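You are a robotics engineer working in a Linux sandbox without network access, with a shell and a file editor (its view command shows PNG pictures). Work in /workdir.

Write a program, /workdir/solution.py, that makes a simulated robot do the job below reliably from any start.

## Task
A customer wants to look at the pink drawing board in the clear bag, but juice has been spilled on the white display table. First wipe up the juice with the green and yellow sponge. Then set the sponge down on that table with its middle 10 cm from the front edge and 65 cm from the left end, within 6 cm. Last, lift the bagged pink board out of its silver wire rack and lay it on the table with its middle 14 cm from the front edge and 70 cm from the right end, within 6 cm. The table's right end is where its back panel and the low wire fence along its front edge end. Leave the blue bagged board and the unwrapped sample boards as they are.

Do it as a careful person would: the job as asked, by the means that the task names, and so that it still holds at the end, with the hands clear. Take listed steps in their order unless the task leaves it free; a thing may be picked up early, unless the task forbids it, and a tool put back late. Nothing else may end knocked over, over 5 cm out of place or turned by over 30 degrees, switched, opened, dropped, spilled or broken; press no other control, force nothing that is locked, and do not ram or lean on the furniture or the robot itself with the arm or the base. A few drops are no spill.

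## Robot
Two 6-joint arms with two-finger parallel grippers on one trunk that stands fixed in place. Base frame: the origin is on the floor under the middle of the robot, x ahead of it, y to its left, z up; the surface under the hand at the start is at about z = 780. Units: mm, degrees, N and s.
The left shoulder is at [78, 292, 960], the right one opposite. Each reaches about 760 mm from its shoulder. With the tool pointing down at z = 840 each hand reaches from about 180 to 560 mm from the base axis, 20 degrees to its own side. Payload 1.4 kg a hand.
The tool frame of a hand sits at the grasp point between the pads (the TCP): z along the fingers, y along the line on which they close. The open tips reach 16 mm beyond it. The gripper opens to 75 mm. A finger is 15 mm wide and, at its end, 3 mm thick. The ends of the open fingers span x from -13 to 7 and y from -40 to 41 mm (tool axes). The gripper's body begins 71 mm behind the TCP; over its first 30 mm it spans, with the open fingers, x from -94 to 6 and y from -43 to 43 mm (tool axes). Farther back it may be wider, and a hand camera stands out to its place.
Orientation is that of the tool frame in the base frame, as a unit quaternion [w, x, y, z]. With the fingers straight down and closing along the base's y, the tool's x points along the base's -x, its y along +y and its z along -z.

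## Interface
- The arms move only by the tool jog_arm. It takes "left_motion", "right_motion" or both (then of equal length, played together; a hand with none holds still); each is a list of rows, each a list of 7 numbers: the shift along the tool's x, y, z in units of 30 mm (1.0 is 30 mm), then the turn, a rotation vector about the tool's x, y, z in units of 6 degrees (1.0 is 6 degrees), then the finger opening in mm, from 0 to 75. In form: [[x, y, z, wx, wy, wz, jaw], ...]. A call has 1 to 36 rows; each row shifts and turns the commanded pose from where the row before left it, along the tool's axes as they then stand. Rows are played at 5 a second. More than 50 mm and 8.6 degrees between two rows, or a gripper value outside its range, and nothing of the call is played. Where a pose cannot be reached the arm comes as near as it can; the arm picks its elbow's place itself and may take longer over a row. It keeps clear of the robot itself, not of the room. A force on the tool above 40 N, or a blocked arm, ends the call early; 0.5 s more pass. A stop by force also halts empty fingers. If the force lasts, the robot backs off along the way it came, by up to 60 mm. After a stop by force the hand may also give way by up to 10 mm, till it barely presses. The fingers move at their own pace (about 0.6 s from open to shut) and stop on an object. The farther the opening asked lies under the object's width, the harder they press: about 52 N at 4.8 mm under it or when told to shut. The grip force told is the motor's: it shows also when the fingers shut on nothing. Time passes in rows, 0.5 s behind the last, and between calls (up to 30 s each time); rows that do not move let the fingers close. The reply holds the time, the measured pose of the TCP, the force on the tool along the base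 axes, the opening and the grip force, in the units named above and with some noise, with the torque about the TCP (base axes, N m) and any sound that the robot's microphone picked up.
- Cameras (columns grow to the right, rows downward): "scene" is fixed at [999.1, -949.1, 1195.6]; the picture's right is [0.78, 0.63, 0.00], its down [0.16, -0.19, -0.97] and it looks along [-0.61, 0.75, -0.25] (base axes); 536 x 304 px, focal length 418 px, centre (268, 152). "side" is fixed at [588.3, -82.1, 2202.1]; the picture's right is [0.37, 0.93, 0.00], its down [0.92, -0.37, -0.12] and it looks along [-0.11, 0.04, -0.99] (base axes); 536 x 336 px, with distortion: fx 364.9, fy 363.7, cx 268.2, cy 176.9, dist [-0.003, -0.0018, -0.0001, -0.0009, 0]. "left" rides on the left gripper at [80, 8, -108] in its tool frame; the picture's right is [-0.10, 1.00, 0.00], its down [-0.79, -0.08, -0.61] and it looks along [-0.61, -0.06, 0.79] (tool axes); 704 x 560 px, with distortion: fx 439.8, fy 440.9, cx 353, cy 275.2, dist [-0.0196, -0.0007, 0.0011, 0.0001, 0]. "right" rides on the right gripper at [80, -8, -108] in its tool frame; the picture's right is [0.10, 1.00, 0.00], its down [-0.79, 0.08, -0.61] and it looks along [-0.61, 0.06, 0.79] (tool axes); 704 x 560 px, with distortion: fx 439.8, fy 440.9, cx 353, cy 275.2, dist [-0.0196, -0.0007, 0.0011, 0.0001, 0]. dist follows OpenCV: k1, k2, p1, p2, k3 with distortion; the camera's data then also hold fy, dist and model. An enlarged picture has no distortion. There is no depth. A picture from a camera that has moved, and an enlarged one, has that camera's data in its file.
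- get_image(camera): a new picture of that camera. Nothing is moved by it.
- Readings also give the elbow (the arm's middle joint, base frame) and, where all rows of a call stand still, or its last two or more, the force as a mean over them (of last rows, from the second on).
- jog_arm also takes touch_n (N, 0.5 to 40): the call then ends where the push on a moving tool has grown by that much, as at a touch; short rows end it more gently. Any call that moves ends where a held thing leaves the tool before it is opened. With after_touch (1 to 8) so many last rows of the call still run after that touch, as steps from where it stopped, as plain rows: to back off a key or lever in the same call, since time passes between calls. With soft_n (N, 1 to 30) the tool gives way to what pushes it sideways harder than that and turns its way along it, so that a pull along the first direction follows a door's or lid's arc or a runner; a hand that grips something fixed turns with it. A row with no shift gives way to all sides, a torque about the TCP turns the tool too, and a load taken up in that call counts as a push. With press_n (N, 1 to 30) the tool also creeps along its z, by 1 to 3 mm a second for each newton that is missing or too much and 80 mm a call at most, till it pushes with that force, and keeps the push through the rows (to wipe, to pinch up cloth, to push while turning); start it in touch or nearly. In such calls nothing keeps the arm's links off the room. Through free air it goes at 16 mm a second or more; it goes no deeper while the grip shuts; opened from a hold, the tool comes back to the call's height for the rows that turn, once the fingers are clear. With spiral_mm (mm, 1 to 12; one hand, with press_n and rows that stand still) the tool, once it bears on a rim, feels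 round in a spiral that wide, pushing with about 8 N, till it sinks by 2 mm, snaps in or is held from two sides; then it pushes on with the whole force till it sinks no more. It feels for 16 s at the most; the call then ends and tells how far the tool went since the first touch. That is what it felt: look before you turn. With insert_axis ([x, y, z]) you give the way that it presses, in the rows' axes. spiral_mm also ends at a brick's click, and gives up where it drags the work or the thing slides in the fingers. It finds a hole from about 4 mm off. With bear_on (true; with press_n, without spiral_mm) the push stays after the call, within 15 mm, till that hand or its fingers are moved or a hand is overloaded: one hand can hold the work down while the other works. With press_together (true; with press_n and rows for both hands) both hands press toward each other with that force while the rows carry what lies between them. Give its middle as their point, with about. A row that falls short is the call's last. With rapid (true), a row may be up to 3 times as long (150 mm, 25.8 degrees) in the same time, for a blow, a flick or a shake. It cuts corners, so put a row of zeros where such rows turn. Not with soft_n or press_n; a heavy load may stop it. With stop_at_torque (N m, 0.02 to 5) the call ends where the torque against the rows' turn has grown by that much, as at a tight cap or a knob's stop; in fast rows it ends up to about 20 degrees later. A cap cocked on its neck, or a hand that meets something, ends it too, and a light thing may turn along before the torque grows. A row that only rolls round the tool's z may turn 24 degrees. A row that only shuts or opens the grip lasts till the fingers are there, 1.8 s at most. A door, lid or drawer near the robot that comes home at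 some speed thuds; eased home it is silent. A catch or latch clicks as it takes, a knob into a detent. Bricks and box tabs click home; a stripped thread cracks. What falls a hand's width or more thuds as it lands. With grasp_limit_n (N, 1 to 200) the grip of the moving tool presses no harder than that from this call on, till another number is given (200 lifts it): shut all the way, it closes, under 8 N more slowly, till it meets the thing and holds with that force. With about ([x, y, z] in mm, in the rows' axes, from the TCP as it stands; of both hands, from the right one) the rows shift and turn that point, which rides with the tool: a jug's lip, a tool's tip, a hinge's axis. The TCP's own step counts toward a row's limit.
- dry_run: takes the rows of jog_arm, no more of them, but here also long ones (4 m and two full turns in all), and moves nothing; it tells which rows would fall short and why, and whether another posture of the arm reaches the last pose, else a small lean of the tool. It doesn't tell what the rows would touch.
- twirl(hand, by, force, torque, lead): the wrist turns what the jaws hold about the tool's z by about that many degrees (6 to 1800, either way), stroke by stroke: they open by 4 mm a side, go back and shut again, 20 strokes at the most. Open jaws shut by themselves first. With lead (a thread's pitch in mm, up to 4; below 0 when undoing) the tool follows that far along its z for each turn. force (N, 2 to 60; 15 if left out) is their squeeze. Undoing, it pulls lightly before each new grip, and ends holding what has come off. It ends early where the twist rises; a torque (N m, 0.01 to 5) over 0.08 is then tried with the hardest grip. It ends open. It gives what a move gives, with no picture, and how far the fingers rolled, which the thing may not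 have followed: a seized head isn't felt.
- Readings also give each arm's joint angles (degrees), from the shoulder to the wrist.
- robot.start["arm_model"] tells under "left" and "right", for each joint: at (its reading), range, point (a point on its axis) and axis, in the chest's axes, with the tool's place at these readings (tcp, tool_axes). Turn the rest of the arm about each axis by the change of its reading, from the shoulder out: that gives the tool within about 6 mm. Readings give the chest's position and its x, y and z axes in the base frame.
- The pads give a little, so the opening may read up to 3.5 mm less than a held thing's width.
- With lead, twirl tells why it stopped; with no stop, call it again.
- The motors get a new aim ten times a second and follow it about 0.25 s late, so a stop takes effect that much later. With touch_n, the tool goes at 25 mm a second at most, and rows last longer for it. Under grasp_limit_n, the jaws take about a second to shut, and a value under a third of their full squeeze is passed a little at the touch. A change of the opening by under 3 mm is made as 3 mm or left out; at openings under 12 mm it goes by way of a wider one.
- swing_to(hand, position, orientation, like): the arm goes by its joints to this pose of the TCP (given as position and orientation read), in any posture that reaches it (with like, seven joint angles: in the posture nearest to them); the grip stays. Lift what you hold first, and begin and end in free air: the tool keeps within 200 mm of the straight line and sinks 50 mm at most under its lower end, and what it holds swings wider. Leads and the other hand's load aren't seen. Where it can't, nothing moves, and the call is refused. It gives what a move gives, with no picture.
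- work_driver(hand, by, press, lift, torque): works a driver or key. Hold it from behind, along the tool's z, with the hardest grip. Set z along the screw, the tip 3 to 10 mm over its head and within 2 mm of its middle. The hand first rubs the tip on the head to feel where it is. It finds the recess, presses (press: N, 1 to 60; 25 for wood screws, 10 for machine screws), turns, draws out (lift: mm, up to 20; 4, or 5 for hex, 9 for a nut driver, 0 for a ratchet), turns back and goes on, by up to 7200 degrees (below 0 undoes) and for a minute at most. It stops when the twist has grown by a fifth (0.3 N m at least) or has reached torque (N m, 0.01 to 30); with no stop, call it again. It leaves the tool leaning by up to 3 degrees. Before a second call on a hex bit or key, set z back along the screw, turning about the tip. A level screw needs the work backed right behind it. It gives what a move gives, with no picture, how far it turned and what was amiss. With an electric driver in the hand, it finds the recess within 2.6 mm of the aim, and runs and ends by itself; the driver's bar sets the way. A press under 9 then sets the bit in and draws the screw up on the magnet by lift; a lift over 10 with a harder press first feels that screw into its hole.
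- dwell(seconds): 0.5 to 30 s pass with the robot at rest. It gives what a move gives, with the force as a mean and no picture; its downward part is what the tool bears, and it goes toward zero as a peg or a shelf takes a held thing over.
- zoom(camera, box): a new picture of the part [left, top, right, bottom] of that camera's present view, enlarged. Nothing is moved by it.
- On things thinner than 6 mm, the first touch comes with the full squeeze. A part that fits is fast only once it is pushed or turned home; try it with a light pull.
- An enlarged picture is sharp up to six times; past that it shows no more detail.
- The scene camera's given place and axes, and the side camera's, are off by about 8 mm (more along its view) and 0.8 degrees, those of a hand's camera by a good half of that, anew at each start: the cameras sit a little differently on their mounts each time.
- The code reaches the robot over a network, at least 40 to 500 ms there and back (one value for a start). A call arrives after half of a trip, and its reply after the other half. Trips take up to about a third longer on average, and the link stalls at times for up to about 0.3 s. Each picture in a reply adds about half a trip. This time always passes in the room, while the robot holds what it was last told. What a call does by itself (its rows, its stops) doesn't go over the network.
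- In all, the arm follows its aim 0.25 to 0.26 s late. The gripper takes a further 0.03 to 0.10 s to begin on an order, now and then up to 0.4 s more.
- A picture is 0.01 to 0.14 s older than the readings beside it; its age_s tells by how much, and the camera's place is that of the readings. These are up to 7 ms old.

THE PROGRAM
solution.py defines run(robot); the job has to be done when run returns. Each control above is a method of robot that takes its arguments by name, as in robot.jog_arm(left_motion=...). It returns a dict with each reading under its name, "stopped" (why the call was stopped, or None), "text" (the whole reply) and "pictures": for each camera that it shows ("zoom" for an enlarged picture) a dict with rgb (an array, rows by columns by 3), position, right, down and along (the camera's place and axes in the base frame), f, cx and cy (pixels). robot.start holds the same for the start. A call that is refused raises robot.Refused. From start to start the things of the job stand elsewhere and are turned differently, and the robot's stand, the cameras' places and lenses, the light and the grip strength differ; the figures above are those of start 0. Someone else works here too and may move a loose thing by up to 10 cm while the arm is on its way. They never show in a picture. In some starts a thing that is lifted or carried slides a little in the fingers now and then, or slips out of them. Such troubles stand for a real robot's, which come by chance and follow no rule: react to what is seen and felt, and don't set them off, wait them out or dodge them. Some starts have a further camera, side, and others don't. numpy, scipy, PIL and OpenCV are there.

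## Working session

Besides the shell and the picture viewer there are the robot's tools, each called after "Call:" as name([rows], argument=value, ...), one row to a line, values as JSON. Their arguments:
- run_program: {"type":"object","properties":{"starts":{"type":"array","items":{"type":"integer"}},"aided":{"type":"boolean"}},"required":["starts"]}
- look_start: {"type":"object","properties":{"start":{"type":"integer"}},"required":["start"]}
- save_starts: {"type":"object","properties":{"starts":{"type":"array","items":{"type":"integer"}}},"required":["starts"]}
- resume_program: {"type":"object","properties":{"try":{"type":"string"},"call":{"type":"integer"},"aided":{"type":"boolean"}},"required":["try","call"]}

Start 0 reads:
clock: 0.0
left_position: [282.6, 180.5, 1017.4]
left_orientation: [0.002, -0.002, 1.0, 0.002]
left_ft_force: [-0.6, 0.7, -0.5]
left_moment: [-0.01, 0.0, 0.01]
left_width: 75.0
left_gripper_force: 0.1
left_joint angles: [24.2, 4.7, 0.0, 91.1, 84.1, 90.2, 24.4]
left_elbow: [98.0, 283.0, 1223.1]
right_position: [497.9, -299.4, 878.0]
right_orientation: [0.005, 0.004, 1.0, 0.002]
right_ft_force: [-0.4, 0.5, 0.0]
right_moment: [0.02, -0.04, 0.0]
right_width: 75.0
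right_gripper_force: 0.1
right_joint angles: [-0.1, 51.8, 0.0, 53.1, 74.6, 89.8, 0.4]
right_elbow: [286.9, -300.0, 1122.9]
chest position: [-0.1, -0.2, 960.1]
chest axes: [[1.0, 0.0, 0.0], [0.0, 1.0, 0.0], [0.0, 0.0, 1.0]]
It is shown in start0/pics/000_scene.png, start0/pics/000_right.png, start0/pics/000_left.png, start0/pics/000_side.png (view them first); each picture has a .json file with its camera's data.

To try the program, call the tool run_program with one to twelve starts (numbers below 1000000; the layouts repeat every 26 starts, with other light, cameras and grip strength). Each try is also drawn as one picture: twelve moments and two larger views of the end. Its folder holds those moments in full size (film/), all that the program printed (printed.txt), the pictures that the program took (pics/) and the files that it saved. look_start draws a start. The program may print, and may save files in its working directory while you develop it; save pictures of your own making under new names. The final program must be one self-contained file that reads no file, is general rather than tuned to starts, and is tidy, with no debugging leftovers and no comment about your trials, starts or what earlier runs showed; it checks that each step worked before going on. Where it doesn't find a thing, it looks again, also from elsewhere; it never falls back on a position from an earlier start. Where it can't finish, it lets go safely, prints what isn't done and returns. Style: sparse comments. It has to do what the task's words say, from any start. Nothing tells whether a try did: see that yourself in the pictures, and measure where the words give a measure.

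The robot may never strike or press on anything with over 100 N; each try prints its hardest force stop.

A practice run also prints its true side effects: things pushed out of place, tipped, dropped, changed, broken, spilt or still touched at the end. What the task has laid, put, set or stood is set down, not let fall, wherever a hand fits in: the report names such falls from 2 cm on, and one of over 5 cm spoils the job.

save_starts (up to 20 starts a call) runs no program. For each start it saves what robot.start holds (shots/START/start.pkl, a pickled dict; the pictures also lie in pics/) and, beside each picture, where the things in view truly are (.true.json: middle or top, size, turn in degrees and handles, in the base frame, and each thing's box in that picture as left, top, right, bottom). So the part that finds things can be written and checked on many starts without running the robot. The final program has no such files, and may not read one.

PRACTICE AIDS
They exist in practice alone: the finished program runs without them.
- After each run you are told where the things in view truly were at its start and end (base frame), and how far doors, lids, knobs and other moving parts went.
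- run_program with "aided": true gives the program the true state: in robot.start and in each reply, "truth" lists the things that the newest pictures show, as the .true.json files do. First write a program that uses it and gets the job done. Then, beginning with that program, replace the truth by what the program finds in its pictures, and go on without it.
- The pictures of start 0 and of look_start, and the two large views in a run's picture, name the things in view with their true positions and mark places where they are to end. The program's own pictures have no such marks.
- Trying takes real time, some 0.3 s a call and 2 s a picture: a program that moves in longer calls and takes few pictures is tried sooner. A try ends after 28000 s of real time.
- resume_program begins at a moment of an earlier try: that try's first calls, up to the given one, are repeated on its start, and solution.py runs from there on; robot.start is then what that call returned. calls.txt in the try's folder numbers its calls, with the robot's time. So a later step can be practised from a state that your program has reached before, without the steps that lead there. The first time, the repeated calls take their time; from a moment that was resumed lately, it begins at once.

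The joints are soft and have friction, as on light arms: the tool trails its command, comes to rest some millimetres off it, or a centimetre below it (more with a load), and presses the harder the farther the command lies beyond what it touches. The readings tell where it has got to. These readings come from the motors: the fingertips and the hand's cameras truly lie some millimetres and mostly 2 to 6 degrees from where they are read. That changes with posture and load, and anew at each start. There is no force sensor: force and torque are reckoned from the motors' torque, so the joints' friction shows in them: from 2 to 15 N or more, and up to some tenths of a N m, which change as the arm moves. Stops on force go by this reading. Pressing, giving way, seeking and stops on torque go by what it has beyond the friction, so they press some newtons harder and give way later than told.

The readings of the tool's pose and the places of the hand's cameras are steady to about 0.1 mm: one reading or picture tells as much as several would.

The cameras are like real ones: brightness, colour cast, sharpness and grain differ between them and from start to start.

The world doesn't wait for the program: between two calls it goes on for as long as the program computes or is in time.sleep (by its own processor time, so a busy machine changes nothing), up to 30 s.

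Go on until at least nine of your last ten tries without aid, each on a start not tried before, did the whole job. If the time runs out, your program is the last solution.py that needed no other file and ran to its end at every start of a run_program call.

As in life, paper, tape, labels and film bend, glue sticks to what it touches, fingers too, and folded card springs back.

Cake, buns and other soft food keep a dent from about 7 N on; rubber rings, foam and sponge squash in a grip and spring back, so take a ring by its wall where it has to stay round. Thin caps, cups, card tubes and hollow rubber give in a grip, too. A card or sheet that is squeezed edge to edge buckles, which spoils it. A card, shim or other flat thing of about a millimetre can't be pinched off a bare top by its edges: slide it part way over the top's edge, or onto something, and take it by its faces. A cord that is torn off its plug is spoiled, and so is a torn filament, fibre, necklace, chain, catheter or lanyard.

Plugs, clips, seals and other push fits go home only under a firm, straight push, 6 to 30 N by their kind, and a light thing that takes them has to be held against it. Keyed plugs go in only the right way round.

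```bash
cd /workdir; ls -laR . | head -50; cat start0/pics/*.json; nproc; free -g; python3 -c "import cv2, scipy, numpy; print(cv2.__version__, scipy.__version__, numpy.__version__)"
```

```text
.:
total 16
drwxr-xr-x  4 agent agent 4096 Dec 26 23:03 .
drwxr-xr-x 22 root  root  4096 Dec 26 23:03 ..
drwxr-xr-x  2 agent agent 4096 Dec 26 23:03 pics
drwxr-xr-x  3 agent agent 4096 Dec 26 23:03 start0

./pics:
total 8
drwxr-xr-x 2 agent agent 4096 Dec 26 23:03 .
drwxr-xr-x 4 agent agent 4096 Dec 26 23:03 ..

./start0:
total 12
drwxr-xr-x 3 agent agent 4096 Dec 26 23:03 .
drwxr-xr-x 4 agent agent 4096 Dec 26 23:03 ..
drwxr-xr-x 2 agent agent 4096 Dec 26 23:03 pics

./start0/pics:
total 1664
drwxr-xr-x 2 agent agent   4096 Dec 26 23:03 .
drwxr-xr-x 3 agent agent   4096 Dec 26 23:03 ..
-rw-r--r-- 1 agent agent    275 Jan  1  1970 000_left.json
-rw-r--r-- 1 agent agent 570635 Jan  1  1970 000_left.png
-rw-r--r-- 1 agent agent    274 Jan  1  1970 000_right.json
-rw-r--r-- 1 agent agent 577455 Jan  1  1970 000_right.png
-rw-r--r-- 1 agent agent    196 Jan  1  1970 000_scene.json
-rw-r--r-- 1 agent agent 264746 Jan  1  1970 000_scene.png
-rw-r--r-- 1 agent agent    274 Jan  1  1970 000_side.json
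-rw-r--r-- 1 agent agent 259950 Jan  1  1970 000_side.png
{"position": [202.4, 187.7, 1125.6], "right": [0.0943, 0.9955, 0.0042], "down": [0.7846, -0.077, 0.6151], "along": [0.6126, -0.0548, -0.7885], "f": 439.8, "cx": 353.0, "cy": 275.2, "fy": 440.9, "dist": [-0.0196, -0.0007, 0.0011, 0.0001, 0], "model": "radial", "age_s": 0.048}{"position": [416.6, -307.7, 984.5], "right": [-0.0908, 0.9959, 0.0034], "down": [0.7808, 0.0691, 0.621], "along": [0.6181, 0.0591, -0.7838], "f": 439.8, "cx": 353.0, "cy": 275.2, "fy": 440.9, "dist": [-0.0196, -0.0007, 0.0011, 0.0001, 0], "model": "radial", "age_s": 0.051}{"position": [999.1, -949.1, 1195.6], "right": [0.7762, 0.6305, 0.0], "down": [0.1571, -0.1934, -0.9684], "along": [-0.6106, 0.7517, -0.2492], "f": 417.6, "cx": 268.0, "cy": 152.0, "age_s": 0.031}{"position": [588.3, -82.1, 2202.1], "right": [0.3679, 0.9299, 0.0], "down": [0.9229, -0.3651, -0.1223], "along": [-0.1138, 0.045, -0.9925], "f": 364.9, "cx": 268.2, "cy": 176.9, "fy": 363.7, "dist": [-0.003, -0.0018, -0.0001, -0.0009, 0], "model": "radial", "age_s": 0.029}2
               total        used        free      shared  buff/cache   available
Mem:               3           0           3           0           0           3
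Swap:              0           0           0
4.12.0 1.16.1 2.3.5
```

View /workdir/start0/pics/000_scene.png

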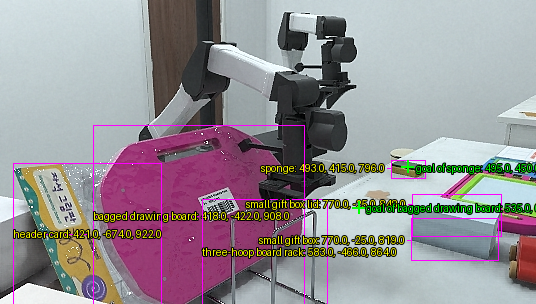

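View /workdir/start0/pics/000_right.png

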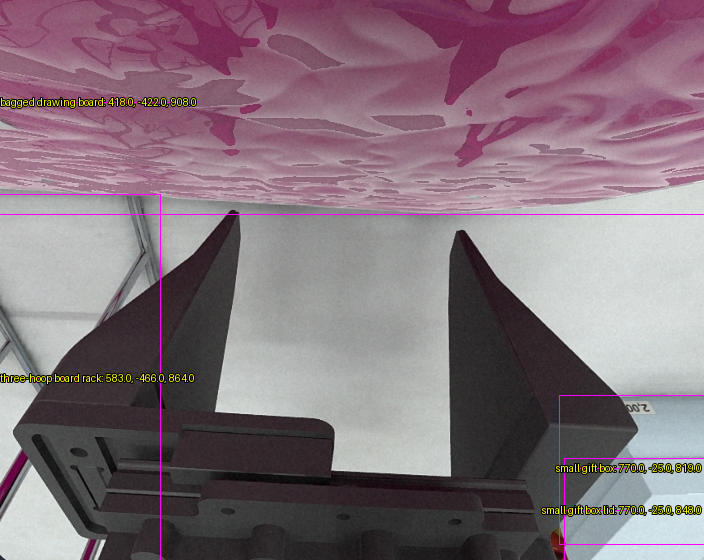

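View /workdir/start0/pics/000_left.png

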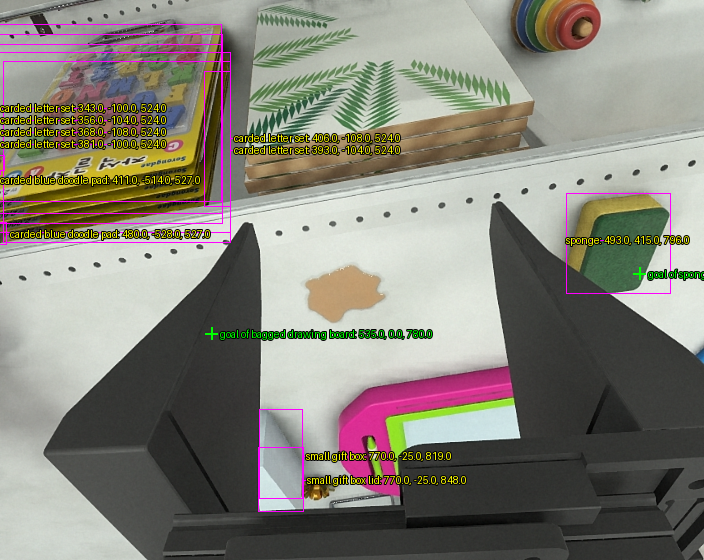

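View /workdir/start0/pics/000_side.png

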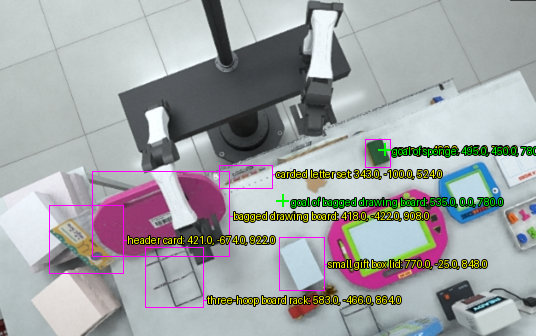

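Call:
save_starts(starts=[0,1,2,3,4,5,6,7,8,9,10,11,12])

```text
shots/0: start.pkl, pics/000_scene.true.json, pics/000_right.true.json, pics/000_left.true.json, pics/000_side.true.json
shots/1: start.pkl, pics/000_scene.true.json, pics/000_right.true.json, pics/000_left.true.json, pics/000_side.true.json
shots/2: start.pkl, pics/000_scene.true.json, pics/000_right.true.json, pics/000_left.true.json, pics/000_side.true.json
shots/3: start.pkl, pics/000_scene.true.json, pics/000_right.true.json, pics/000_left.true.json, pics/000_side.true.json
shots/4: start.pkl, pics/000_scene.true.json, pics/000_right.true.json, pics/000_left.true.json, pics/000_side.true.json
shots/5: start.pkl, pics/000_scene.true.json, pics/000_right.true.json, pics/000_left.true.json, pics/000_side.true.json
start 6: the simulator could not run this start; take another
shots/7: start.pkl, pics/000_scene.true.json, pics/000_right.true.json, pics/000_left.true.json, pics/000_side.true.json
shots/8: start.pkl, pics/000_scene.true.json, pics/000_right.true.json, pics/000_left.true.json, pics/000_side.true.json
shots/9: start.pkl, pics/000_scene.true.json, pics/000_right.true.json, pics/000_left.true.json, pics/000_side.true.json
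shots/10: start.pkl, pics/000_scene.true.json, pics/000_right.true.json, pics/000_left.true.json, pics/000_side.true.json
shots/11: start.pkl, pics/000_scene.true.json, pics/000_right.true.json, pics/000_left.true.json, pics/000_side.true.json
shots/12: start.pkl, pics/000_scene.true.json, pics/000_right.true.json, pics/000_left.true.json, pics/000_side.true.json
```

```bash
cd /workdir; ls -R shots/0; cat shots/0/pics/000_side.true.json; echo; cat shots/0/pics/000_left.true.json; python3 -c "
import pickle
s=pickle.load(open('shots/0/start.pkl','rb'))
for k,v in s.items():
    if k=='pictures':
        for c,p in v.items(): print(c,{a:(b if a!='rgb' else b.shape) for a,b in p.items()})
    else: print(k,':',v)
"
```

```text
shots/0:
pics
start.pkl

shots/0/pics:
000_left.json
000_left.png
000_left.true.json
000_right.json
000_right.png
000_right.true.json
000_scene.json
000_scene.png
000_scene.true.json
000_side.json
000_side.png
000_side.true.json
{"time_s": 0.0, "things": [{"name": "sponge", "centre": [493.0, 415.0, 796.0], "corners": [[539.0, 443.0, 783.0], [450.0, 447.0, 783.0], [447.0, 387.0, 783.0], [536.0, 383.0, 809.0]], "top_z": 812.0, "box": [365, 139, 390, 167]}, {"name": "display table front", "top": [535.0, 400.0, 780.0], "size": [1120.0, 250.0], "yaw": -90.0}, {"name": "bagged drawing board", "centre": [418.0, -422.0, 908.0], "size": [458.0, 291.0, 36.0], "yaw": -90.0, "tilt": 128, "foot_top_z": [782.0, 1033.0], "box": [92, 171, 229, 256]}, {"name": "three-hoop board rack", "centre": [583.0, -466.0, 864.0], "size": [115.0, 341.0, 169.0], "yaw": -90.0, "tilt": 0, "foot_top_z": [780.0, 949.0], "box": [145, 247, 203, 307]}, {"name": "header card", "centre": [421.0, -674.0, 922.0], "moves": "turns", "axis": [-0.62, 0.0, 0.79], "pivot": [424.0, -640.0, 905.0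], "now": 14.2, "shut_open": [0.0, 90.0], "box": [49, 205, 123, 273]}, {"name": "small gift box lid", "centre": [770.0, -25.0, 848.0], "size": [100.0, 160.0, 25.0], "yaw": -86.0, "tilt": 0, "foot_top_z": [835.0, 860.0], "box": [279, 237, 324, 290]}, {"name": "small gift box", "centre": [770.0, -25.0, 819.0], "size": [96.0, 156.0, 79.0], "yaw": -86.0, "tilt": 0, "foot_top_z": [780.0, 859.0]}, {"name": "carded letter set", "centre": [406.0, -108.0, 524.0], "size": [240.0, 340.0, 12.0], "yaw": -90.0, "tilt": 79, "foot_top_z": [356.0, 692.0]}, {"name": "carded letter set", "centre": [393.0, -104.0, 524.0], "size": [240.0, 340.0, 12.0], "yaw": -90.0, "tilt": 79, "foot_top_z": [356.0, 692.0]}, {"name": "carded letter set", "centre": [381.0, -100.0, 524.0], "size": [240.0, 340.0, 12.0], "yaw": -90.0, "tilt": 79, "foot_top_z": [356.0, 692.0]}, {"name": "carded letter set", "centre": [368.0, -108.0, 524.0], "size": [240.0, 340.0, 12.0], "yaw": -90.0, "tilt": 79, "foot_top_z": [356.0, 692.0]}, {"name": "carded blue doodle pad", "centre": [480.0, -528.0, 527.0], "size": [260.0, 345.0, 21.0], "yaw": -126.0, "tilt": 79, "foot_top_z": [356.0, 699.0]}, {"name": "carded letter set", "centre": [356.0, -104.0, 524.0], "size": [240.0, 340.0, 12.0], "yaw": -90.0, "tilt": 79, "foot_top_z": [356.0, 692.0]}, {"name": "carded blue doodle pad", "centre": [411.0, -514.0, 527.0], "size": [260.0, 345.0, 21.0], "yaw": -126.0, "tilt": 79, "foot_top_z": [356.0, 698.0]}, {"name": "carded letter set", "centre": [343.0, -100.0, 524.0], "size": [240.0, 340.0, 12.0], "yaw": -90.0, "tilt": 79, "foot_top_z": [356.0, 692.0], "box": [219, 165, 272, 188]}]}
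{"time_s": 0.0, "things": [{"name": "sponge", "centre": [493.0, 415.0, 796.0], "corners": [[539.0, 443.0, 783.0], [450.0, 447.0, 783.0], [447.0, 387.0, 783.0], [536.0, 383.0, 809.0]], "top_z": 812.0, "box": [566, 193, 670, 293]}, {"name": "display table front", "top": [535.0, 400.0, 780.0], "size": [1120.0, 250.0], "yaw": -90.0}, {"name": "bagged drawing board", "centre": [418.0, -422.0, 908.0], "size": [458.0, 291.0, 36.0], "yaw": -90.0, "tilt": 128, "foot_top_z": [782.0, 1033.0]}, {"name": "three-hoop board rack", "centre": [583.0, -466.0, 864.0], "size": [115.0, 341.0, 169.0], "yaw": -90.0, "tilt": 0, "foot_top_z": [780.0, 949.0]}, {"name": "header card", "centre": [421.0, -674.0, 922.0], "moves": "turns", "axis": [-0.62, 0.0, 0.79], "pivot": [424.0, -640.0, 905.0], "now": 14.2, "shut_open": [0.0, 90.0]}, {"name": "small gift box lid", "centre": [770.0, -25.0, 848.0], "size": [100.0, 160.0, 25.0], "yaw": -86.0, "tilt": 0, "foot_top_z": [835.0, 860.0], "box": [258, 447, 303, 511]}, {"name": "small gift box", "centre": [770.0, -25.0, 819.0], "size": [96.0, 156.0, 79.0], "yaw": -86.0, "tilt": 0, "foot_top_z": [780.0, 859.0], "box": [259, 409, 302, 498]}, {"name": "carded letter set", "centre": [406.0, -108.0, 524.0], "size": [240.0, 340.0, 12.0], "yaw": -90.0, "tilt": 79, "foot_top_z": [356.0, 692.0], "box": [204, 71, 230, 206]}, {"name": "carded letter set", "centre": [393.0, -104.0, 524.0], "size": [240.0, 340.0, 12.0], "yaw": -90.0, "tilt": 79, "foot_top_z": [356.0, 692.0], "box": [3, 61, 230, 242]}, {"name": "carded letter set", "centre": [381.0, -100.0, 524.0], "size": [240.0, 340.0, 12.0], "yaw": -90.0, "tilt": 79, "foot_top_z": [356.0, 692.0], "box": [-1, 52, 230, 232]}, {"name": "carded letter set", "centre": [368.0, -108.0, 524.0], "size": [240.0, 340.0, 12.0],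 "yaw": -90.0, "tilt": 79, "foot_top_z": [356.0, 692.0], "box": [-5, 44, 222, 223]}, {"name": "carded blue doodle pad", "centre": [480.0, -528.0, 527.0], "size": [260.0, 345.0, 21.0], "yaw": -126.0, "tilt": 79, "foot_top_z": [356.0, 699.0], "box": [-5, 222, 6, 244]}, {"name": "carded letter set", "centre": [356.0, -104.0, 524.0], "size": [240.0, 340.0, 12.0], "yaw": -90.0, "tilt": 79, "foot_top_z": [356.0, 692.0], "box": [-5, 34, 222, 213]}, {"name": "carded blue doodle pad", "centre": [411.0, -514.0, 527.0], "size": [260.0, 345.0, 21.0], "yaw": -126.0, "tilt": 79, "foot_top_z": [356.0, 698.0], "box": [-5, 155, 4, 170]}, {"name": "carded letter set", "centre": [343.0, -100.0, 524.0], "size": [240.0, 340.0, 12.0], "yaw": -90.0, "tilt": 79, "foot_top_z": [356.0, 692.0], "box": [-5, 24, 221, 201]}]}stopped : None
text : clock: 0.0
left_position: [282.6, 180.5, 1017.4]
left_orientation: [0.002, -0.002, 1.0, 0.002]
left_ft_force: [-0.6, 0.7, -0.5]
left_moment: [-0.01, 0.0, 0.01]
left_width: 75.0
left_gripper_force: 0.1
left_joint angles: [24.2, 4.7, 0.0, 91.1, 84.1, 90.2, 24.4]
left_elbow: [98.0, 283.0, 1223.1]
right_position: [497.9, -299.4, 878.0]
right_orientation: [0.005, 0.004, 1.0, 0.002]
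right_ft_force: [-0.4, 0.5, 0.0]
right_moment: [0.02, -0.04, 0.0]
right_width: 75.0
right_gripper_force: 0.1
right_joint angles: [-0.1, 51.8, 0.0, 53.1, 74.6, 89.8, 0.4]
right_elbow: [286.9, -300.0, 1122.9]
chest position: [-0.1, -0.2, 960.1]
chest axes: [[1.0, 0.0, 0.0], [0.0, 1.0, 0.0], [0.0, 0.0, 1.0]]
clock : 0.0
left_position : [282.6, 180.5, 1017.4]
left_orientation : [0.002, -0.002, 1.0, 0.002]
left_ft_force : [-0.6, 0.7, -0.5]
left_moment : [-0.01, 0.0, 0.01]
left_width : 75.0
left_gripper_force : 0.1
left_joint angles : [24.2, 4.7, 0.0, 91.1, 84.1, 90.2, 24.4]
left_elbow : [98.0, 283.0, 1223.1]
right_position : [497.9, -299.4, 878.0]
right_orientation : [0.005, 0.004, 1.0, 0.002]
right_ft_force : [-0.4, 0.5, 0.0]
right_moment : [0.02, -0.04, 0.0]
right_width : 75.0
right_gripper_force : 0.1
right_joint angles : [-0.1, 51.8, 0.0, 53.1, 74.6, 89.8, 0.4]
right_elbow : [286.9, -300.0, 1122.9]
chest position : [-0.1, -0.2, 960.1]
chest axes : [[1.0, 0.0, 0.0], [0.0, 1.0, 0.0], [0.0, 0.0, 1.0]]
scene {'position': array([ 999.1, -949.1, 1195.6]), 'right': array([0.7762, 0.6305, 0.    ]), 'down': array([ 0.1571, -0.1934, -0.9684]), 'along': array([-0.6106,  0.7517, -0.2492]), 'f': 417.6, 'cx': 268.0, 'cy': 152.0, 'age_s': 0.031, 'rgb': (304, 536, 3)}
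right {'position': array([ 416.6, -307.7,  984.5]), 'right': array([-0.0908,  0.9959,  0.0034]), 'down': array([0.7808, 0.0691, 0.621 ]), 'along': array([ 0.6181,  0.0591, -0.7838]), 'f': 439.8, 'cx': 353.0, 'cy': 275.2, 'fy': 440.9, 'dist': array([-0.0196, -0.0007,  0.0011,  0.0001,  0.    ]), 'model': 'radial', 'age_s': 0.051, 'rgb': (560, 704, 3)}
left {'position': array([ 202.4,  187.7, 1125.6]), 'right': array([0.0943, 0.9955, 0.0042]), 'down': array([ 0.7846, -0.077 ,  0.6151]), 'along': array([ 0.6126, -0.0548, -0.7885]), 'f': 439.8, 'cx': 353.0, 'cy': 275.2, 'fy': 440.9, 'dist': array([-0.0196, -0.0007,  0.0011,  0.0001,  0.    ]), 'model': 'radial', 'age_s': 0.048, 'rgb': (560, 704, 3)}
side {'position': array([ 588.3,  -82.1, 2202.1]), 'right': array([0.3679, 0.9299, 0.    ]), 'down': array([ 0.9229, -0.3651, -0.1223]), 'along': array([-0.1138,  0.045 , -0.9925]), 'f': 364.9, 'cx': 268.2, 'cy': 176.9, 'fy': 363.7, 'dist': array([-0.003 , -0.0018, -0.0001, -0.0009,  0.    ]), 'model': 'radial', 'age_s': 0.029, 'rgb': (336, 536, 3)}
arm_model : {'left': {'at': [24.25, 4.74, 0.0, 91.09, 84.11, 90.23, 24.43], 'range': [[-148.0, 173.0], [-88.0, 118.0], [0.0, 0.0], [2.0, 175.0], [-88.0, 88.0], [2.0, 178.0], [-118.0, 118.0]], 'point': [[60.0, 300.0, -40.9], [78.2, 291.8, 0.0], [78.2, 291.8, 0.0], [98.1, 282.8, 263.1], [325.9, 180.2, 297.9], [362.0, 164.0, 223.9], [326.1, 180.3, 188.6]], 'axis': [[0.0, 0.0, -1.0], [0.4107, 0.9118, 0.0], [0.0, 0.0, 0.0], [0.4107, 0.9118, 0.0], [0.4107, 0.9118, 0.0], [0.9118, -0.4107, 0.001], [-0.0026, -0.0033, 1.0]], 'slides': [False, False, False, False, False, False, False], 'tcp': [282.4, 180.6, 57.5], 'tool_axes': [[-1.0, -0.0031, -0.0026], [-0.0031, 1.0, 0.0033], [0.0026, 0.0033, -1.0]]}, 'right': {'at': [-0.05, 51.76, 0.0, 53.09,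 74.59, 89.76, 0.36], 'range': [[-148.0, 173.0], [-88.0, 118.0], [0.0, 0.0], [2.0, 175.0], [-88.0, 88.0], [2.0, 178.0], [-118.0, 118.0]], 'point': [[60.0, -300.0, -40.9], [80.0, -300.0, 0.0], [80.0, -300.0, 0.0], [287.4, -300.2, 163.4], [539.6, -300.4, 158.6], [579.8, -300.5, 84.9], [540.6, -300.3, 49.3]], 'axis': [[0.0, 0.0, 1.0], [0.0009, 1.0, 0.0], [0.0, 0.0, 0.0], [0.0009, 1.0, 0.0], [0.0009, 1.0, 0.0], [-1.0, 0.0009, -0.0097], [0.0097, 0.0041, -0.9999]], 'slides': [False, False, False, False, False, False, False], 'tcp': [497.9, -299.4, -82.1], 'tool_axes': [[-0.9999, 0.0072, -0.0096], [0.0072, 1.0, 0.0042], [0.0097, 0.0041, -0.9999]]}}
```

Call:
save_starts(starts=[13,14,15,16,17,18,19,20,21,22,23,24,25,26,27,32])

```text
start 13: the simulator could not run this start; take another
shots/14: start.pkl, pics/000_scene.true.json, pics/000_right.true.json, pics/000_left.true.json, pics/000_side.true.json
shots/15: start.pkl, pics/000_scene.true.json, pics/000_right.true.json, pics/000_left.true.json, pics/000_side.true.json
shots/16: start.pkl, pics/000_scene.true.json, pics/000_right.true.json, pics/000_left.true.json, pics/000_side.true.json
shots/17: start.pkl, pics/000_scene.true.json, pics/000_right.true.json, pics/000_left.true.json, pics/000_side.true.json
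shots/18: start.pkl, pics/000_scene.true.json, pics/000_right.true.json, pics/000_left.true.json, pics/000_side.true.json
shots/19: start.pkl, pics/000_scene.true.json, pics/000_right.true.json, pics/000_left.true.json, pics/000_side.true.json
shots/20: start.pkl, pics/000_scene.true.json, pics/000_right.true.json, pics/000_left.true.json, pics/000_side.true.json
shots/21: start.pkl, pics/000_scene.true.json, pics/000_right.true.json, pics/000_left.true.json, pics/000_side.true.json
start 22: the simulator could not run this start; take another
shots/23: start.pkl, pics/000_scene.true.json, pics/000_right.true.json, pics/000_left.true.json, pics/000_side.true.json
shots/24: start.pkl, pics/000_scene.true.json, pics/000_right.true.json, pics/000_left.true.json, pics/000_side.true.json
shots/25: start.pkl, pics/000_scene.true.json, pics/000_right.true.json, pics/000_left.true.json, pics/000_side.true.json
shots/26: start.pkl, pics/000_scene.true.json, pics/000_right.true.json, pics/000_left.true.json, pics/000_side.true.json
shots/27: start.pkl, pics/000_scene.true.json, pics/000_right.true.json, pics/000_left.true.json, pics/000_side.true.json
shots/32: start.pkl, pics/000_scene.true.json, pics/000_right.true.json, pics/000_left.true.json, pics/000_side.true.json
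```

```bash
cd /workdir; mkdir -p view; cat > tools.py <<'E'
import pickle, json, glob, os, numpy as np, cv2
from PIL import Image, ImageDraw
def load(n):
    return pickle.load(open(f'/workdir/shots/{n}/start.pkl','rb'))
def truth(n):
    out={}
    for f in glob.glob(f'/workdir/shots/{n}/pics/*.true.json'):
        for t in json.load(open(f))['things']:
            out.setdefault(t['name'],t)
    return out
def starts():
    return sorted(int(os.path.basename(d)) for d in glob.glob('/workdir/shots/*') if os.path.exists(d+'/start.pkl'))
def sheet(ims,cols,path,labels=None,scale=1):
    h=max(i.shape[0] for i in ims); w=max(i.shape[1] for i in ims)
    rows=(len(ims)+cols-1)//cols
    S=np.zeros((rows*h,cols*w,3),np.uint8)
    for k,i in enumerate(ims):
        i=np.ascontiguousarray(i).copy()
        if labels: cv2.putText(i,str(labels[k]),(4,22),0,0.7,(255,0,0),2)
        S[k//cols*h:k//cols*h+i.shape[0],k%cols*w:k%cols*w+i.shape[1]]=i
    if scale!=1: S=cv2.resize(S,None,fx=scale,fy=scale,interpolation=cv2.INTER_AREA if scale<1 else cv2.INTER_CUBIC)
    Image.fromarray(S).save(path)
E
python3 -c "
from tools import *
s=load(0)
for c in ['scene','side']:
    sheet([s['pictures'][c]['rgb']],1,f'view/s0_{c}.png',scale=2.5)
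"
```

```text
(no output)
```

View /workdir/view/s0_scene.png

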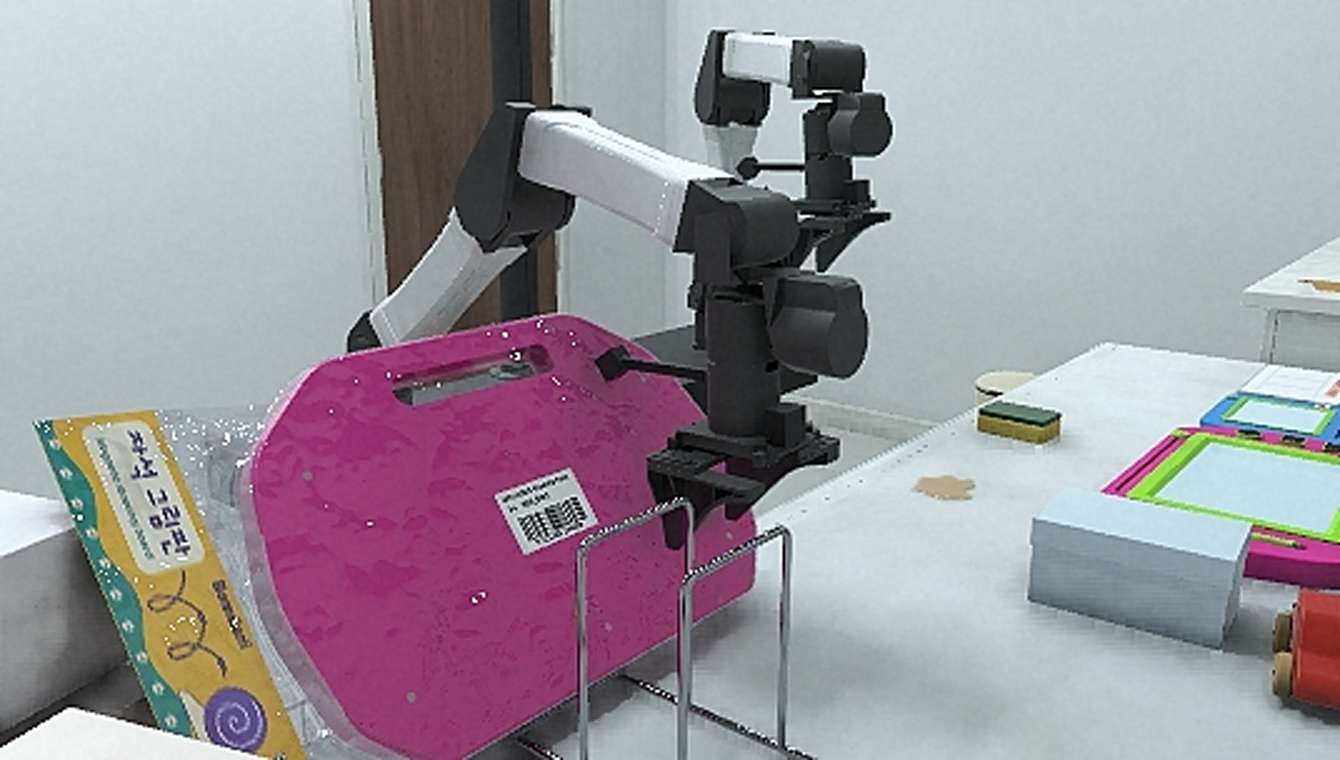

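View /workdir/view/s0_side.png

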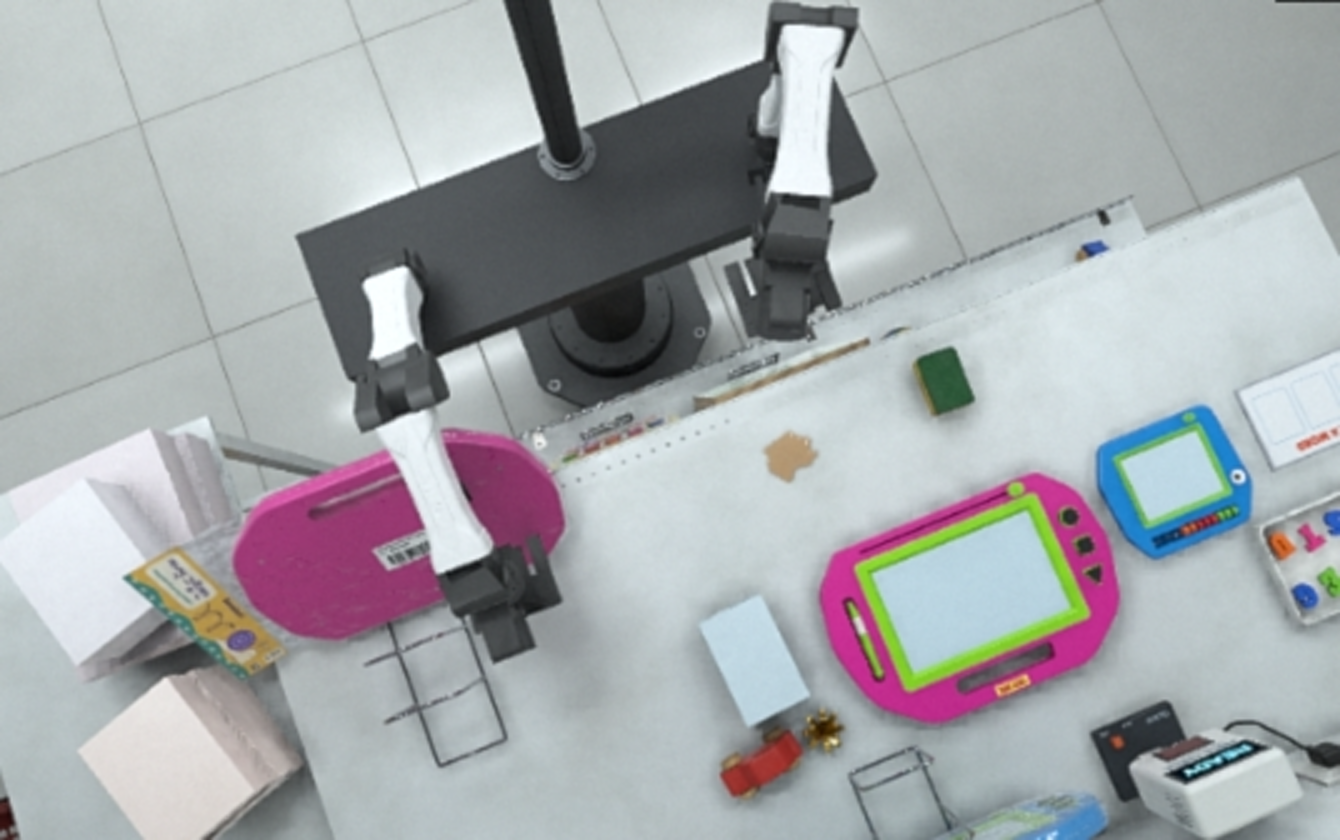

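```bash
cd /workdir; python3 -c "
from tools import *
for n in starts():
    s=load(n); t=truth(n)
    print(n,list(s['pictures']), 'L',s['left_position'],'R',s['right_position'],s['right_orientation'],'chest',s['chest position'])
    for k in ['sponge','display table front','bagged drawing board','three-hoop board rack','header card','small gift box']:
        if k in t: print('    ',{a:b for a,b in t[k].items() if a not in('box','moves','shut_open')})
" | cut -c1-230 | head -90
python3 -c "
from tools import *
names=set()
for n in starts(): names|=set(truth(n))
print(names)
S=starts()
sheet([load(n)['pictures']['scene']['rgb'] for n in S[:12]],3,'view/scenes1.png',S[:12])
sheet([load(n)['pictures']['scene']['rgb'] for n in S[12:]],3,'view/scenes2.png',S[12:])
"
```

```text
0 ['scene', 'right', 'left', 'side'] L [282.6, 180.5, 1017.4] R [497.9, -299.4, 878.0] [0.005, 0.004, 1.0, 0.002] chest [-0.1, -0.2, 960.1]
     {'name': 'sponge', 'centre': [493.0, 415.0, 796.0], 'corners': [[539.0, 443.0, 783.0], [450.0, 447.0, 783.0], [447.0, 387.0, 783.0], [536.0, 383.0, 809.0]], 'top_z': 812.0}
     {'name': 'display table front', 'top': [535.0, 400.0, 780.0], 'size': [1120.0, 250.0], 'yaw': -90.0}
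     {'name': 'bagged drawing board', 'centre': [418.0, -422.0, 908.0], 'size': [458.0, 291.0, 36.0], 'yaw': -90.0, 'tilt': 128, 'foot_top_z': [782.0, 1033.0]}
     {'name': 'three-hoop board rack', 'centre': [583.0, -466.0, 864.0], 'size': [115.0, 341.0, 169.0], 'yaw': -90.0, 'tilt': 0, 'foot_top_z': [780.0, 949.0]}
     {'name': 'header card', 'centre': [421.0, -674.0, 922.0], 'axis': [-0.62, 0.0, 0.79], 'pivot': [424.0, -640.0, 905.0], 'now': 14.2}
     {'name': 'small gift box', 'centre': [770.0, -25.0, 819.0], 'size': [96.0, 156.0, 79.0], 'yaw': -86.0, 'tilt': 0, 'foot_top_z': [780.0, 859.0]}
1 ['scene', 'right', 'left', 'side'] L [232.1, 493.5, 1016.3] R [260.0, -78.8, 1017.8] [-0.002, -0.001, 1.0, 0.002] chest [0.1, -0.0, 960.1]
     {'name': 'sponge', 'centre': [478.0, 265.0, 796.0], 'corners': [[515.0, 304.0, 783.0], [456.0, 314.0, 783.0], [441.0, 225.0, 809.0], [501.0, 216.0, 783.0]], 'top_z': 812.0}
     {'name': 'display table front', 'top': [585.0, 400.0, 780.0], 'size': [1120.0, 250.0], 'yaw': -90.0}
     {'name': 'bagged drawing board', 'centre': [468.0, -422.0, 908.0], 'size': [458.0, 291.0, 36.0], 'yaw': -90.0, 'tilt': 128, 'foot_top_z': [782.0, 1033.0]}
2 ['scene', 'right', 'left', 'side'] L [226.1, 498.9, 1016.1] R [267.9, -42.2, 1017.4] [-0.002, -0.002, 1.0, 0.003] chest [-0.0, 0.1, 959.9]
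     {'name': 'sponge', 'centre': [558.0, 373.0, 796.0], 'corners': [[606.0, 348.0, 783.0], [599.0, 408.0, 783.0], [510.0, 398.0, 797.0], [517.0, 338.0, 783.0]], 'top_z': 812.0}
     {'name': 'display table front', 'top': [585.0, 400.0, 780.0], 'size': [1120.0, 250.0], 'yaw': -90.0}
     {'name': 'bagged drawing board', 'centre': [468.0, -422.0, 908.0], 'size': [458.0, 291.0, 36.0], 'yaw': -90.0, 'tilt': 128, 'foot_top_z': [782.0, 1033.0]}
3 ['scene', 'right', 'left', 'side'] L [309.6, 244.2, 1018.0] R [485.2, -197.2, 888.3] [0.005, -0.004, 1.0, 0.0] chest [-0.0, 0.1, 960.1]
     {'name': 'sponge', 'centre': [435.0, 353.0, 796.0], 'corners': [[488.0, 365.0, 783.0], [444.0, 406.0, 797.0], [382.0, 341.0, 809.0], [426.0, 300.0, 783.0]], 'top_z': 812.0}
     {'name': 'display table front', 'top': [535.0, 450.0, 780.0], 'size': [1120.0, 250.0], 'yaw': -90.0}
     {'name': 'bagged drawing board', 'centre': [418.0, -372.0, 908.0], 'size': [458.0, 291.0, 36.0], 'yaw': -90.0, 'tilt': 128, 'foot_top_z': [782.0, 1033.0]}
     {'name': 'three-hoop board rack', 'centre': [583.0, -416.0, 864.0], 'size': [115.0, 341.0, 169.0], 'yaw': -90.0, 'tilt': 0, 'foot_top_z': [780.0, 949.0]}
     {'name': 'header card', 'centre': [421.0, -624.0, 922.0], 'axis': [-0.62, 0.0, 0.79], 'pivot': [424.0, -590.0, 905.0], 'now': 14.2}
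     {'name': 'small gift box', 'centre': [770.0, 25.0, 819.0], 'size': [96.0, 156.0, 79.0], 'yaw': -86.0, 'tilt': 0, 'foot_top_z': [780.0, 859.0]}
4 ['scene', 'right', 'left', 'side'] L [245.8, 479.1, 1016.7] R [261.7, -74.4, 1018.3] [0.0, -0.001, 1.0, 0.003] chest [0.0, 0.1, 959.9]
     {'name': 'sponge', 'centre': [472.0, 240.0, 796.0], 'corners': [[525.0, 252.0, 783.0], [441.0, 284.0, 809.0], [419.0, 228.0, 783.0], [503.0, 196.0, 783.0]], 'top_z': 812.0}
     {'name': 'display table front', 'top': [535.0, 350.0, 780.0], 'size': [1120.0, 250.0], 'yaw': -90.0}
     {'name': 'bagged drawing board', 'centre': [418.0, -472.0, 908.0], 'size': [458.0, 291.0, 36.0], 'yaw': -90.0, 'tilt': 128, 'foot_top_z': [782.0, 1033.0]}
5 ['scene', 'right', 'left', 'side'] L [221.1, 502.9, 1016.5] R [499.2, -297.4, 874.8] [0.004, -0.005, 1.0, 0.003] chest [-0.0, -0.0, 959.9]
     {'name': 'sponge', 'centre': [484.0, 380.0, 796.0], 'corners': [[535.0, 397.0, 783.0], [448.0, 421.0, 809.0], [433.0, 363.0, 783.0], [520.0, 339.0, 783.0]], 'top_z': 812.0}
     {'name': 'display table front', 'top': [535.0, 400.0, 780.0], 'size': [1120.0, 250.0], 'yaw': -90.0}
     {'name': 'bagged drawing board', 'centre': [418.0, -422.0, 908.0], 'size': [458.0, 291.0, 36.0], 'yaw': -90.0, 'tilt': 128, 'foot_top_z': [782.0, 1033.0]}
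     {'name': 'three-hoop board rack', 'centre': [583.0, -466.0, 864.0], 'size': [115.0, 341.0, 169.0], 'yaw': -90.0, 'tilt': 0, 'foot_top_z': [780.0, 949.0]}
     {'name': 'header card', 'centre': [421.0, -674.0, 922.0], 'axis': [-0.62, 0.0, 0.79], 'pivot': [424.0, -640.0, 905.0], 'now': 14.2}
     {'name': 'small gift box', 'centre': [770.0, -25.0, 819.0], 'size': [96.0, 156.0, 79.0], 'yaw': -86.0, 'tilt': 0, 'foot_top_z': [780.0, 859.0]}
7 ['scene', 'right', 'left', 'side'] L [197.2, 521.4, 1017.6] R [485.5, -196.2, 888.4] [0.006, -0.004, 1.0, 0.002] chest [-0.1, 0.0, 959.8]
     {'name': 'sponge', 'centre': [476.0, 465.0, 796.0], 'corners': [[525.0, 442.0, 783.0], [478.0, 519.0, 783.0], [427.0, 488.0, 783.0], [473.0, 411.0, 797.0]], 'top_z': 812.0}
     {'name': 'display table front', 'top': [535.0, 450.0, 780.0], 'size': [1120.0, 250.0], 'yaw': -90.0}
     {'name': 'bagged drawing board', 'centre': [419.0, -380.0, 908.0], 'size': [458.0, 291.0, 36.0], 'yaw': -90.0, 'tilt': 128, 'foot_top_z': [782.0, 1033.0]}
     {'name': 'three-hoop board rack', 'centre': [585.0, -416.0, 864.0], 'size': [115.0, 341.0, 169.0], 'yaw': -89.0, 'tilt': 0, 'foot_top_z': [780.0, 949.0]}
     {'name': 'header card', 'centre': [425.0, -632.0, 921.0], 'axis': [-0.62, -0.01, 0.78], 'pivot': [427.0, -597.0, 905.0], 'now': 13.8}
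     {'name': 'small gift box', 'centre': [770.0, 25.0, 819.0], 'size': [96.0, 156.0, 79.0], 'yaw': -86.0, 'tilt': 0, 'foot_top_z': [780.0, 859.0]}
8 ['scene', 'right', 'left', 'side'] L [228.0, 497.9, 1018.2] R [264.1, -62.6, 1017.9] [-0.004, -0.002, 1.0, -0.003] chest [0.1, 0.1, 960.1]
     {'name': 'sponge', 'centre': [442.0, 285.0, 796.0], 'corners': [[492.0, 265.0, 783.0], [441.0, 339.0, 783.0], [392.0, 305.0, 783.0], [442.0, 231.0, 797.0]], 'top_z': 812.0}
     {'name': 'display table front', 'top': [535.0, 400.0, 780.0], 'size': [1120.0, 250.0], 'yaw': -90.0}
     {'name': 'bagged drawing board', 'centre': [418.0, -422.0, 908.0], 'size': [458.0, 291.0, 36.0], 'yaw': -90.0, 'tilt': 128, 'foot_top_z': [782.0, 1033.0]}
9 ['scene', 'right', 'left', 'side'] L [202.7, 509.0, 1018.3] R [486.0, -197.4, 885.5] [0.005, -0.003, 1.0, -0.002] chest [0.0, -0.2, 960.0]
     {'name': 'sponge', 'centre': [436.0, 346.0, 796.0], 'corners': [[489.0, 356.0, 783.0], [407.0, 391.0, 797.0], [383.0, 336.0, 809.0], [465.0, 301.0, 783.0]], 'top_z': 812.0}
     {'name': 'display table front', 'top': [535.0, 450.0, 780.0], 'size': [1120.0, 250.0], 'yaw': -90.0}
     {'name': 'bagged drawing board', 'centre': [418.0, -372.0, 908.0], 'size': [458.0, 291.0, 36.0], 'yaw': -90.0, 'tilt': 128, 'foot_top_z': [782.0, 1033.0]}
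     {'name': 'three-hoop board rack', 'centre': [583.0, -416.0, 864.0], 'size': [115.0, 341.0, 169.0], 'yaw': -90.0, 'tilt': 0, 'foot_top_z': [780.0, 949.0]}
     {'name': 'header card', 'centre': [421.0, -624.0, 922.0], 'axis': [-0.62, 0.0, 0.79], 'pivot': [424.0, -590.0, 905.0], 'now': 14.2}
     {'name': 'small gift box', 'centre': [770.0, 25.0, 819.0], 'size': [96.0, 156.0, 79.0], 'yaw': -86.0, 'tilt': 0, 'foot_top_z': [780.0, 859.0]}
10 ['scene', 'right', 'left', 'side'] L [321.0, 231.3, 1018.2] R [263.4, -68.9, 1018.8] [-0.001, -0.002, 1.0, 0.003] chest [0.0, -0.2, 959.9]
     {'name': 'sponge', 'centre': [489.0, 256.0, 796.0], 'corners': [[535.0, 227.0, 783.0], [533.0, 287.0, 797.0], [443.0, 285.0, 809.0], [445.0, 225.0, 797.0]], 'top_z': 812.0}
     {'name': 'display table front', 'top': [535.0, 400.0, 780.0], 'size': [1120.0, 250.0], 'yaw': -90.0}
     {'name': 'bagged drawing board', 'centre': [418.0, -422.0, 908.0], 'size': [458.0, 291.0, 36.0], 'yaw': -90.0, 'tilt': 128, 'foot_top_z': [782.0, 1033.0]}
11 ['scene', 'right', 'left', 'side'] L [194.6, 521.4, 1017.0] R [484.9, -196.2, 888.0] [0.005, -0.002, 1.0, 0.003] chest [-0.1, -0.1, 960.1]
     {'name': 'sponge', 'centre': [438.0, 474.0, 796.0], 'corners': [[492.0, 469.0, 783.0], [463.0, 522.0, 797.0], [384.0, 479.0, 809.0], [413.0, 426.0, 783.0]], 'top_z': 812.0}
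     {'name': 'display table front', 'top': [535.0, 450.0, 780.0], 'size': [1120.0, 250.0], 'yaw': -90.0}
     {'name': 'bagged drawing board', 'centre': [418.0, -372.0, 908.0], 'size': [458.0, 291.0, 36.0], 'yaw': -90.0, 'tilt': 128, 'foot_top_z': [782.0, 1033.0]}
     {'name': 'three-hoop board rack', 'centre': [583.0, -416.0, 864.0], 'size': [115.0, 341.0, 169.0], 'yaw': -90.0, 'tilt': 0, 'foot_top_z': [780.0, 949.0]}
     {'name': 'header card', 'centre': [421.0, -624.0, 922.0], 'axis': [-0.62, 0.0, 0.79], 'pivot': [424.0, -590.0, 905.0], 'now': 14.2}
     {'name': 'small gift box', 'centre': [770.0, 25.0, 819.0], 'size': [96.0, 156.0, 79.0], 'yaw': -86.0, 'tilt': 0, 'foot_top_z': [780.0, 859.0]}
12 ['scene', 'right', 'left', 'side'] L [200.4, 517.2, 1018.6] R [486.1, -195.6, 887.9] [0.006, -0.003, 1.0, 0.003] chest [0.1, -0.0, 960.1]
     {'name': 'sponge', 'centre': [484.0, 416.0, 796.0], 'corners': [[521.0, 377.0, 783.0], [506.0, 465.0, 783.0], [447.0, 455.0, 783.0], [462.0, 367.0, 797.0]], 'top_z': 812.0}
     {'name': 'display table front', 'top': [535.0, 450.0, 780.0], 'size': [1120.0, 250.0], 'yaw': -90.0}
     {'name': 'bagged drawing board', 'centre': [418.0, -372.0, 908.0], 'size': [458.0, 291.0, 36.0], 'yaw': -90.0, 'tilt': 128, 'foot_top_z': [782.0, 1033.0]}
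     {'name': 'three-hoop board rack', 'centre': [583.0, -416.0, 864.0], 'size': [115.0, 341.0, 169.0], 'yaw': -90.0, 'tilt': 0, 'foot_top_z': [780.0, 949.0]}
     {'name': 'header card', 'centre': [421.0, -624.0, 922.0], 'axis': [-0.62, 0.0, 0.79], 'pivot': [424.0, -590.0, 905.0], 'now': 14.2}
     {'name': 'small gift box', 'centre': [770.0, 25.0, 819.0], 'size': [96.0, 156.0, 79.0], 'yaw': -86.0, 'tilt': 0, 'foot_top_z': [780.0, 859.0]}
14 ['scene', 'right', 'left', 'side'] L [244.5, 482.2, 1016.4] R [253.5, -101.5, 1019.1] [0.004, 0.001, 1.0, 0.007] chest [0.0, -0.1, 960.0]
     {'name': 'sponge', 'centre': [506.0, 294.0, 796.0], 'corners': [[559.0, 285.0, 783.0], [494.0, 347.0, 783.0], [453.0, 303.0, 783.0], [517.0, 241.0, 797.0]], 'top_z': 812.0}
     {'name': 'display table front', 'top': [585.0, 350.0, 780.0], 'size': [1120.0, 250.0], 'yaw': -90.0}
     {'name': 'bagged drawing board', 'centre': [468.0, -472.0, 908.0], 'size': [458.0, 291.0, 36.0], 'yaw': -90.0, 'tilt': 128, 'foot_top_z': [782.0, 1033.0]}
15 ['scene', 'right', 'left', 'side'] L [228.8, 497.3, 1018.2] R [259.0, -80.0, 1018.2] [-0.005, -0.002, 1.0, -0.003] chest [-0.1, -0.2, 960.0]
     {'name': 'sponge', 'centre': [437.0, 287.0, 796.0], 'corners': [[491.0, 288.0, 783.0], [457.0, 337.0, 797.0], [383.0, 286.0, 809.0], [417.0, 237.0, 783.0]], 'top_z': 812.0}
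     {'name': 'display table front', 'top': [535.0, 400.0, 780.0], 'size': [1120.0, 250.0], 'yaw': -90.0}
     {'name': 'bagged drawing board', 'centre': [418.0, -422.0, 908.0], 'size': [458.0, 291.0, 36.0], 'yaw': -90.0, 'tilt': 128, 'foot_top_z': [782.0, 1033.0]}
16 ['scene', 'right', 'left', 'side'] L [243.4, 484.6, 1017.2] R [265.5, -59.5, 1017.6] [-0.002, -0.002, 1.0, -0.007] chest [0.0, 0.1, 960.0]
     {'name': 'sponge', 'centre': [545.0, 333.0, 796.0], 'corners': [[599.0, 337.0, 783.0], [520.0, 381.0, 783.0], [491.0, 328.0, 783.0], [570.0, 285.0, 797.0]], 'top_z': 812.0}
     {'name': 'display table front', 'top': [585.0, 350.0, 780.0], 'size': [1120.0, 250.0], 'yaw': -90.0}
     {'name': 'bagged drawing board', 'centre': [468.0, -472.0, 908.0], 'size': [458.0, 291.0, 36.0], 'yaw': -90.0, 'tilt': 128, 'foot_top_z': [782.0, 1033.0]}
17 ['scene', 'right', 'left', 'side'] L [219.9, 498.4, 1016.4] R [269.5, -53.7, 1018.7] [0.004, 0.0, 1.0, 0.002] chest [-0.1, 0.2, 959.9]
     {'name': 'sponge', 'centre': [495.0, 359.0, 796.0], 'corners': [[535.0, 395.0, 797.0], [477.0, 410.0, 783.0], [455.0, 323.0, 783.0], [513.0, 308.0, 783.0]], 'top_z': 812.0}
     {'name': 'display table front', 'top': [535.0, 400.0, 780.0], 'size': [1120.0, 250.0], 'yaw': -90.0}
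     {'name': 'bagged drawing board', 'centre': [418.0, -422.0, 908.0], 'size': [458.0, 291.0, 36.0], 'yaw': -90.0, 'tilt': 128, 'foot_top_z': [782.0, 1033.0]}
18 ['scene', 'right', 'left', 'side'] L [331.2, 254.8, 1018.1] R [498.6, -299.0, 877.9] [0.006, 0.003, 1.0, 0.002] chest [0.0, -0.1, 960.0]
     {'name': 'sponge', 'centre': [462.0, 313.0, 796.0], 'corners': [[496.0, 355.0, 797.0], [436.0, 360.0, 783.0], [428.0, 271.0, 783.0], [488.0, 266.0, 783.0]], 'top_z': 812.0}
     {'name': 'display table front', 'top': [535.0, 400.0, 780.0], 'size': [1120.0, 250.0], 'yaw': -90.0}
     {'name': 'bagged drawing board', 'centre': [418.0, -422.0, 908.0], 'size': [458.0, 291.0, 36.0], 'yaw': -90.0, 'tilt': 128, 'foot_top_z': [782.0, 1033.0]}
     {'name': 'three-hoop board rack', 'centre': [583.0, -466.0, 864.0], 'size': [115.0, 341.0, 169.0], 'yaw': -90.0, 'tilt': 0, 'foot_top_z': [780.0, 949.0]}
{'header card', 'sponge', 'bagged drawing board', 'small gift box', 'small gift box lid', 'carded letter set', 'tall gift box', 'carded blue doodle pad', 'tall gift box lid', 'large shallow gift box lid', 'large deep gift box', 'large deep gift box lid', 'three-hoop board rack', 'display table front', 'large shallow gift box'}
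```

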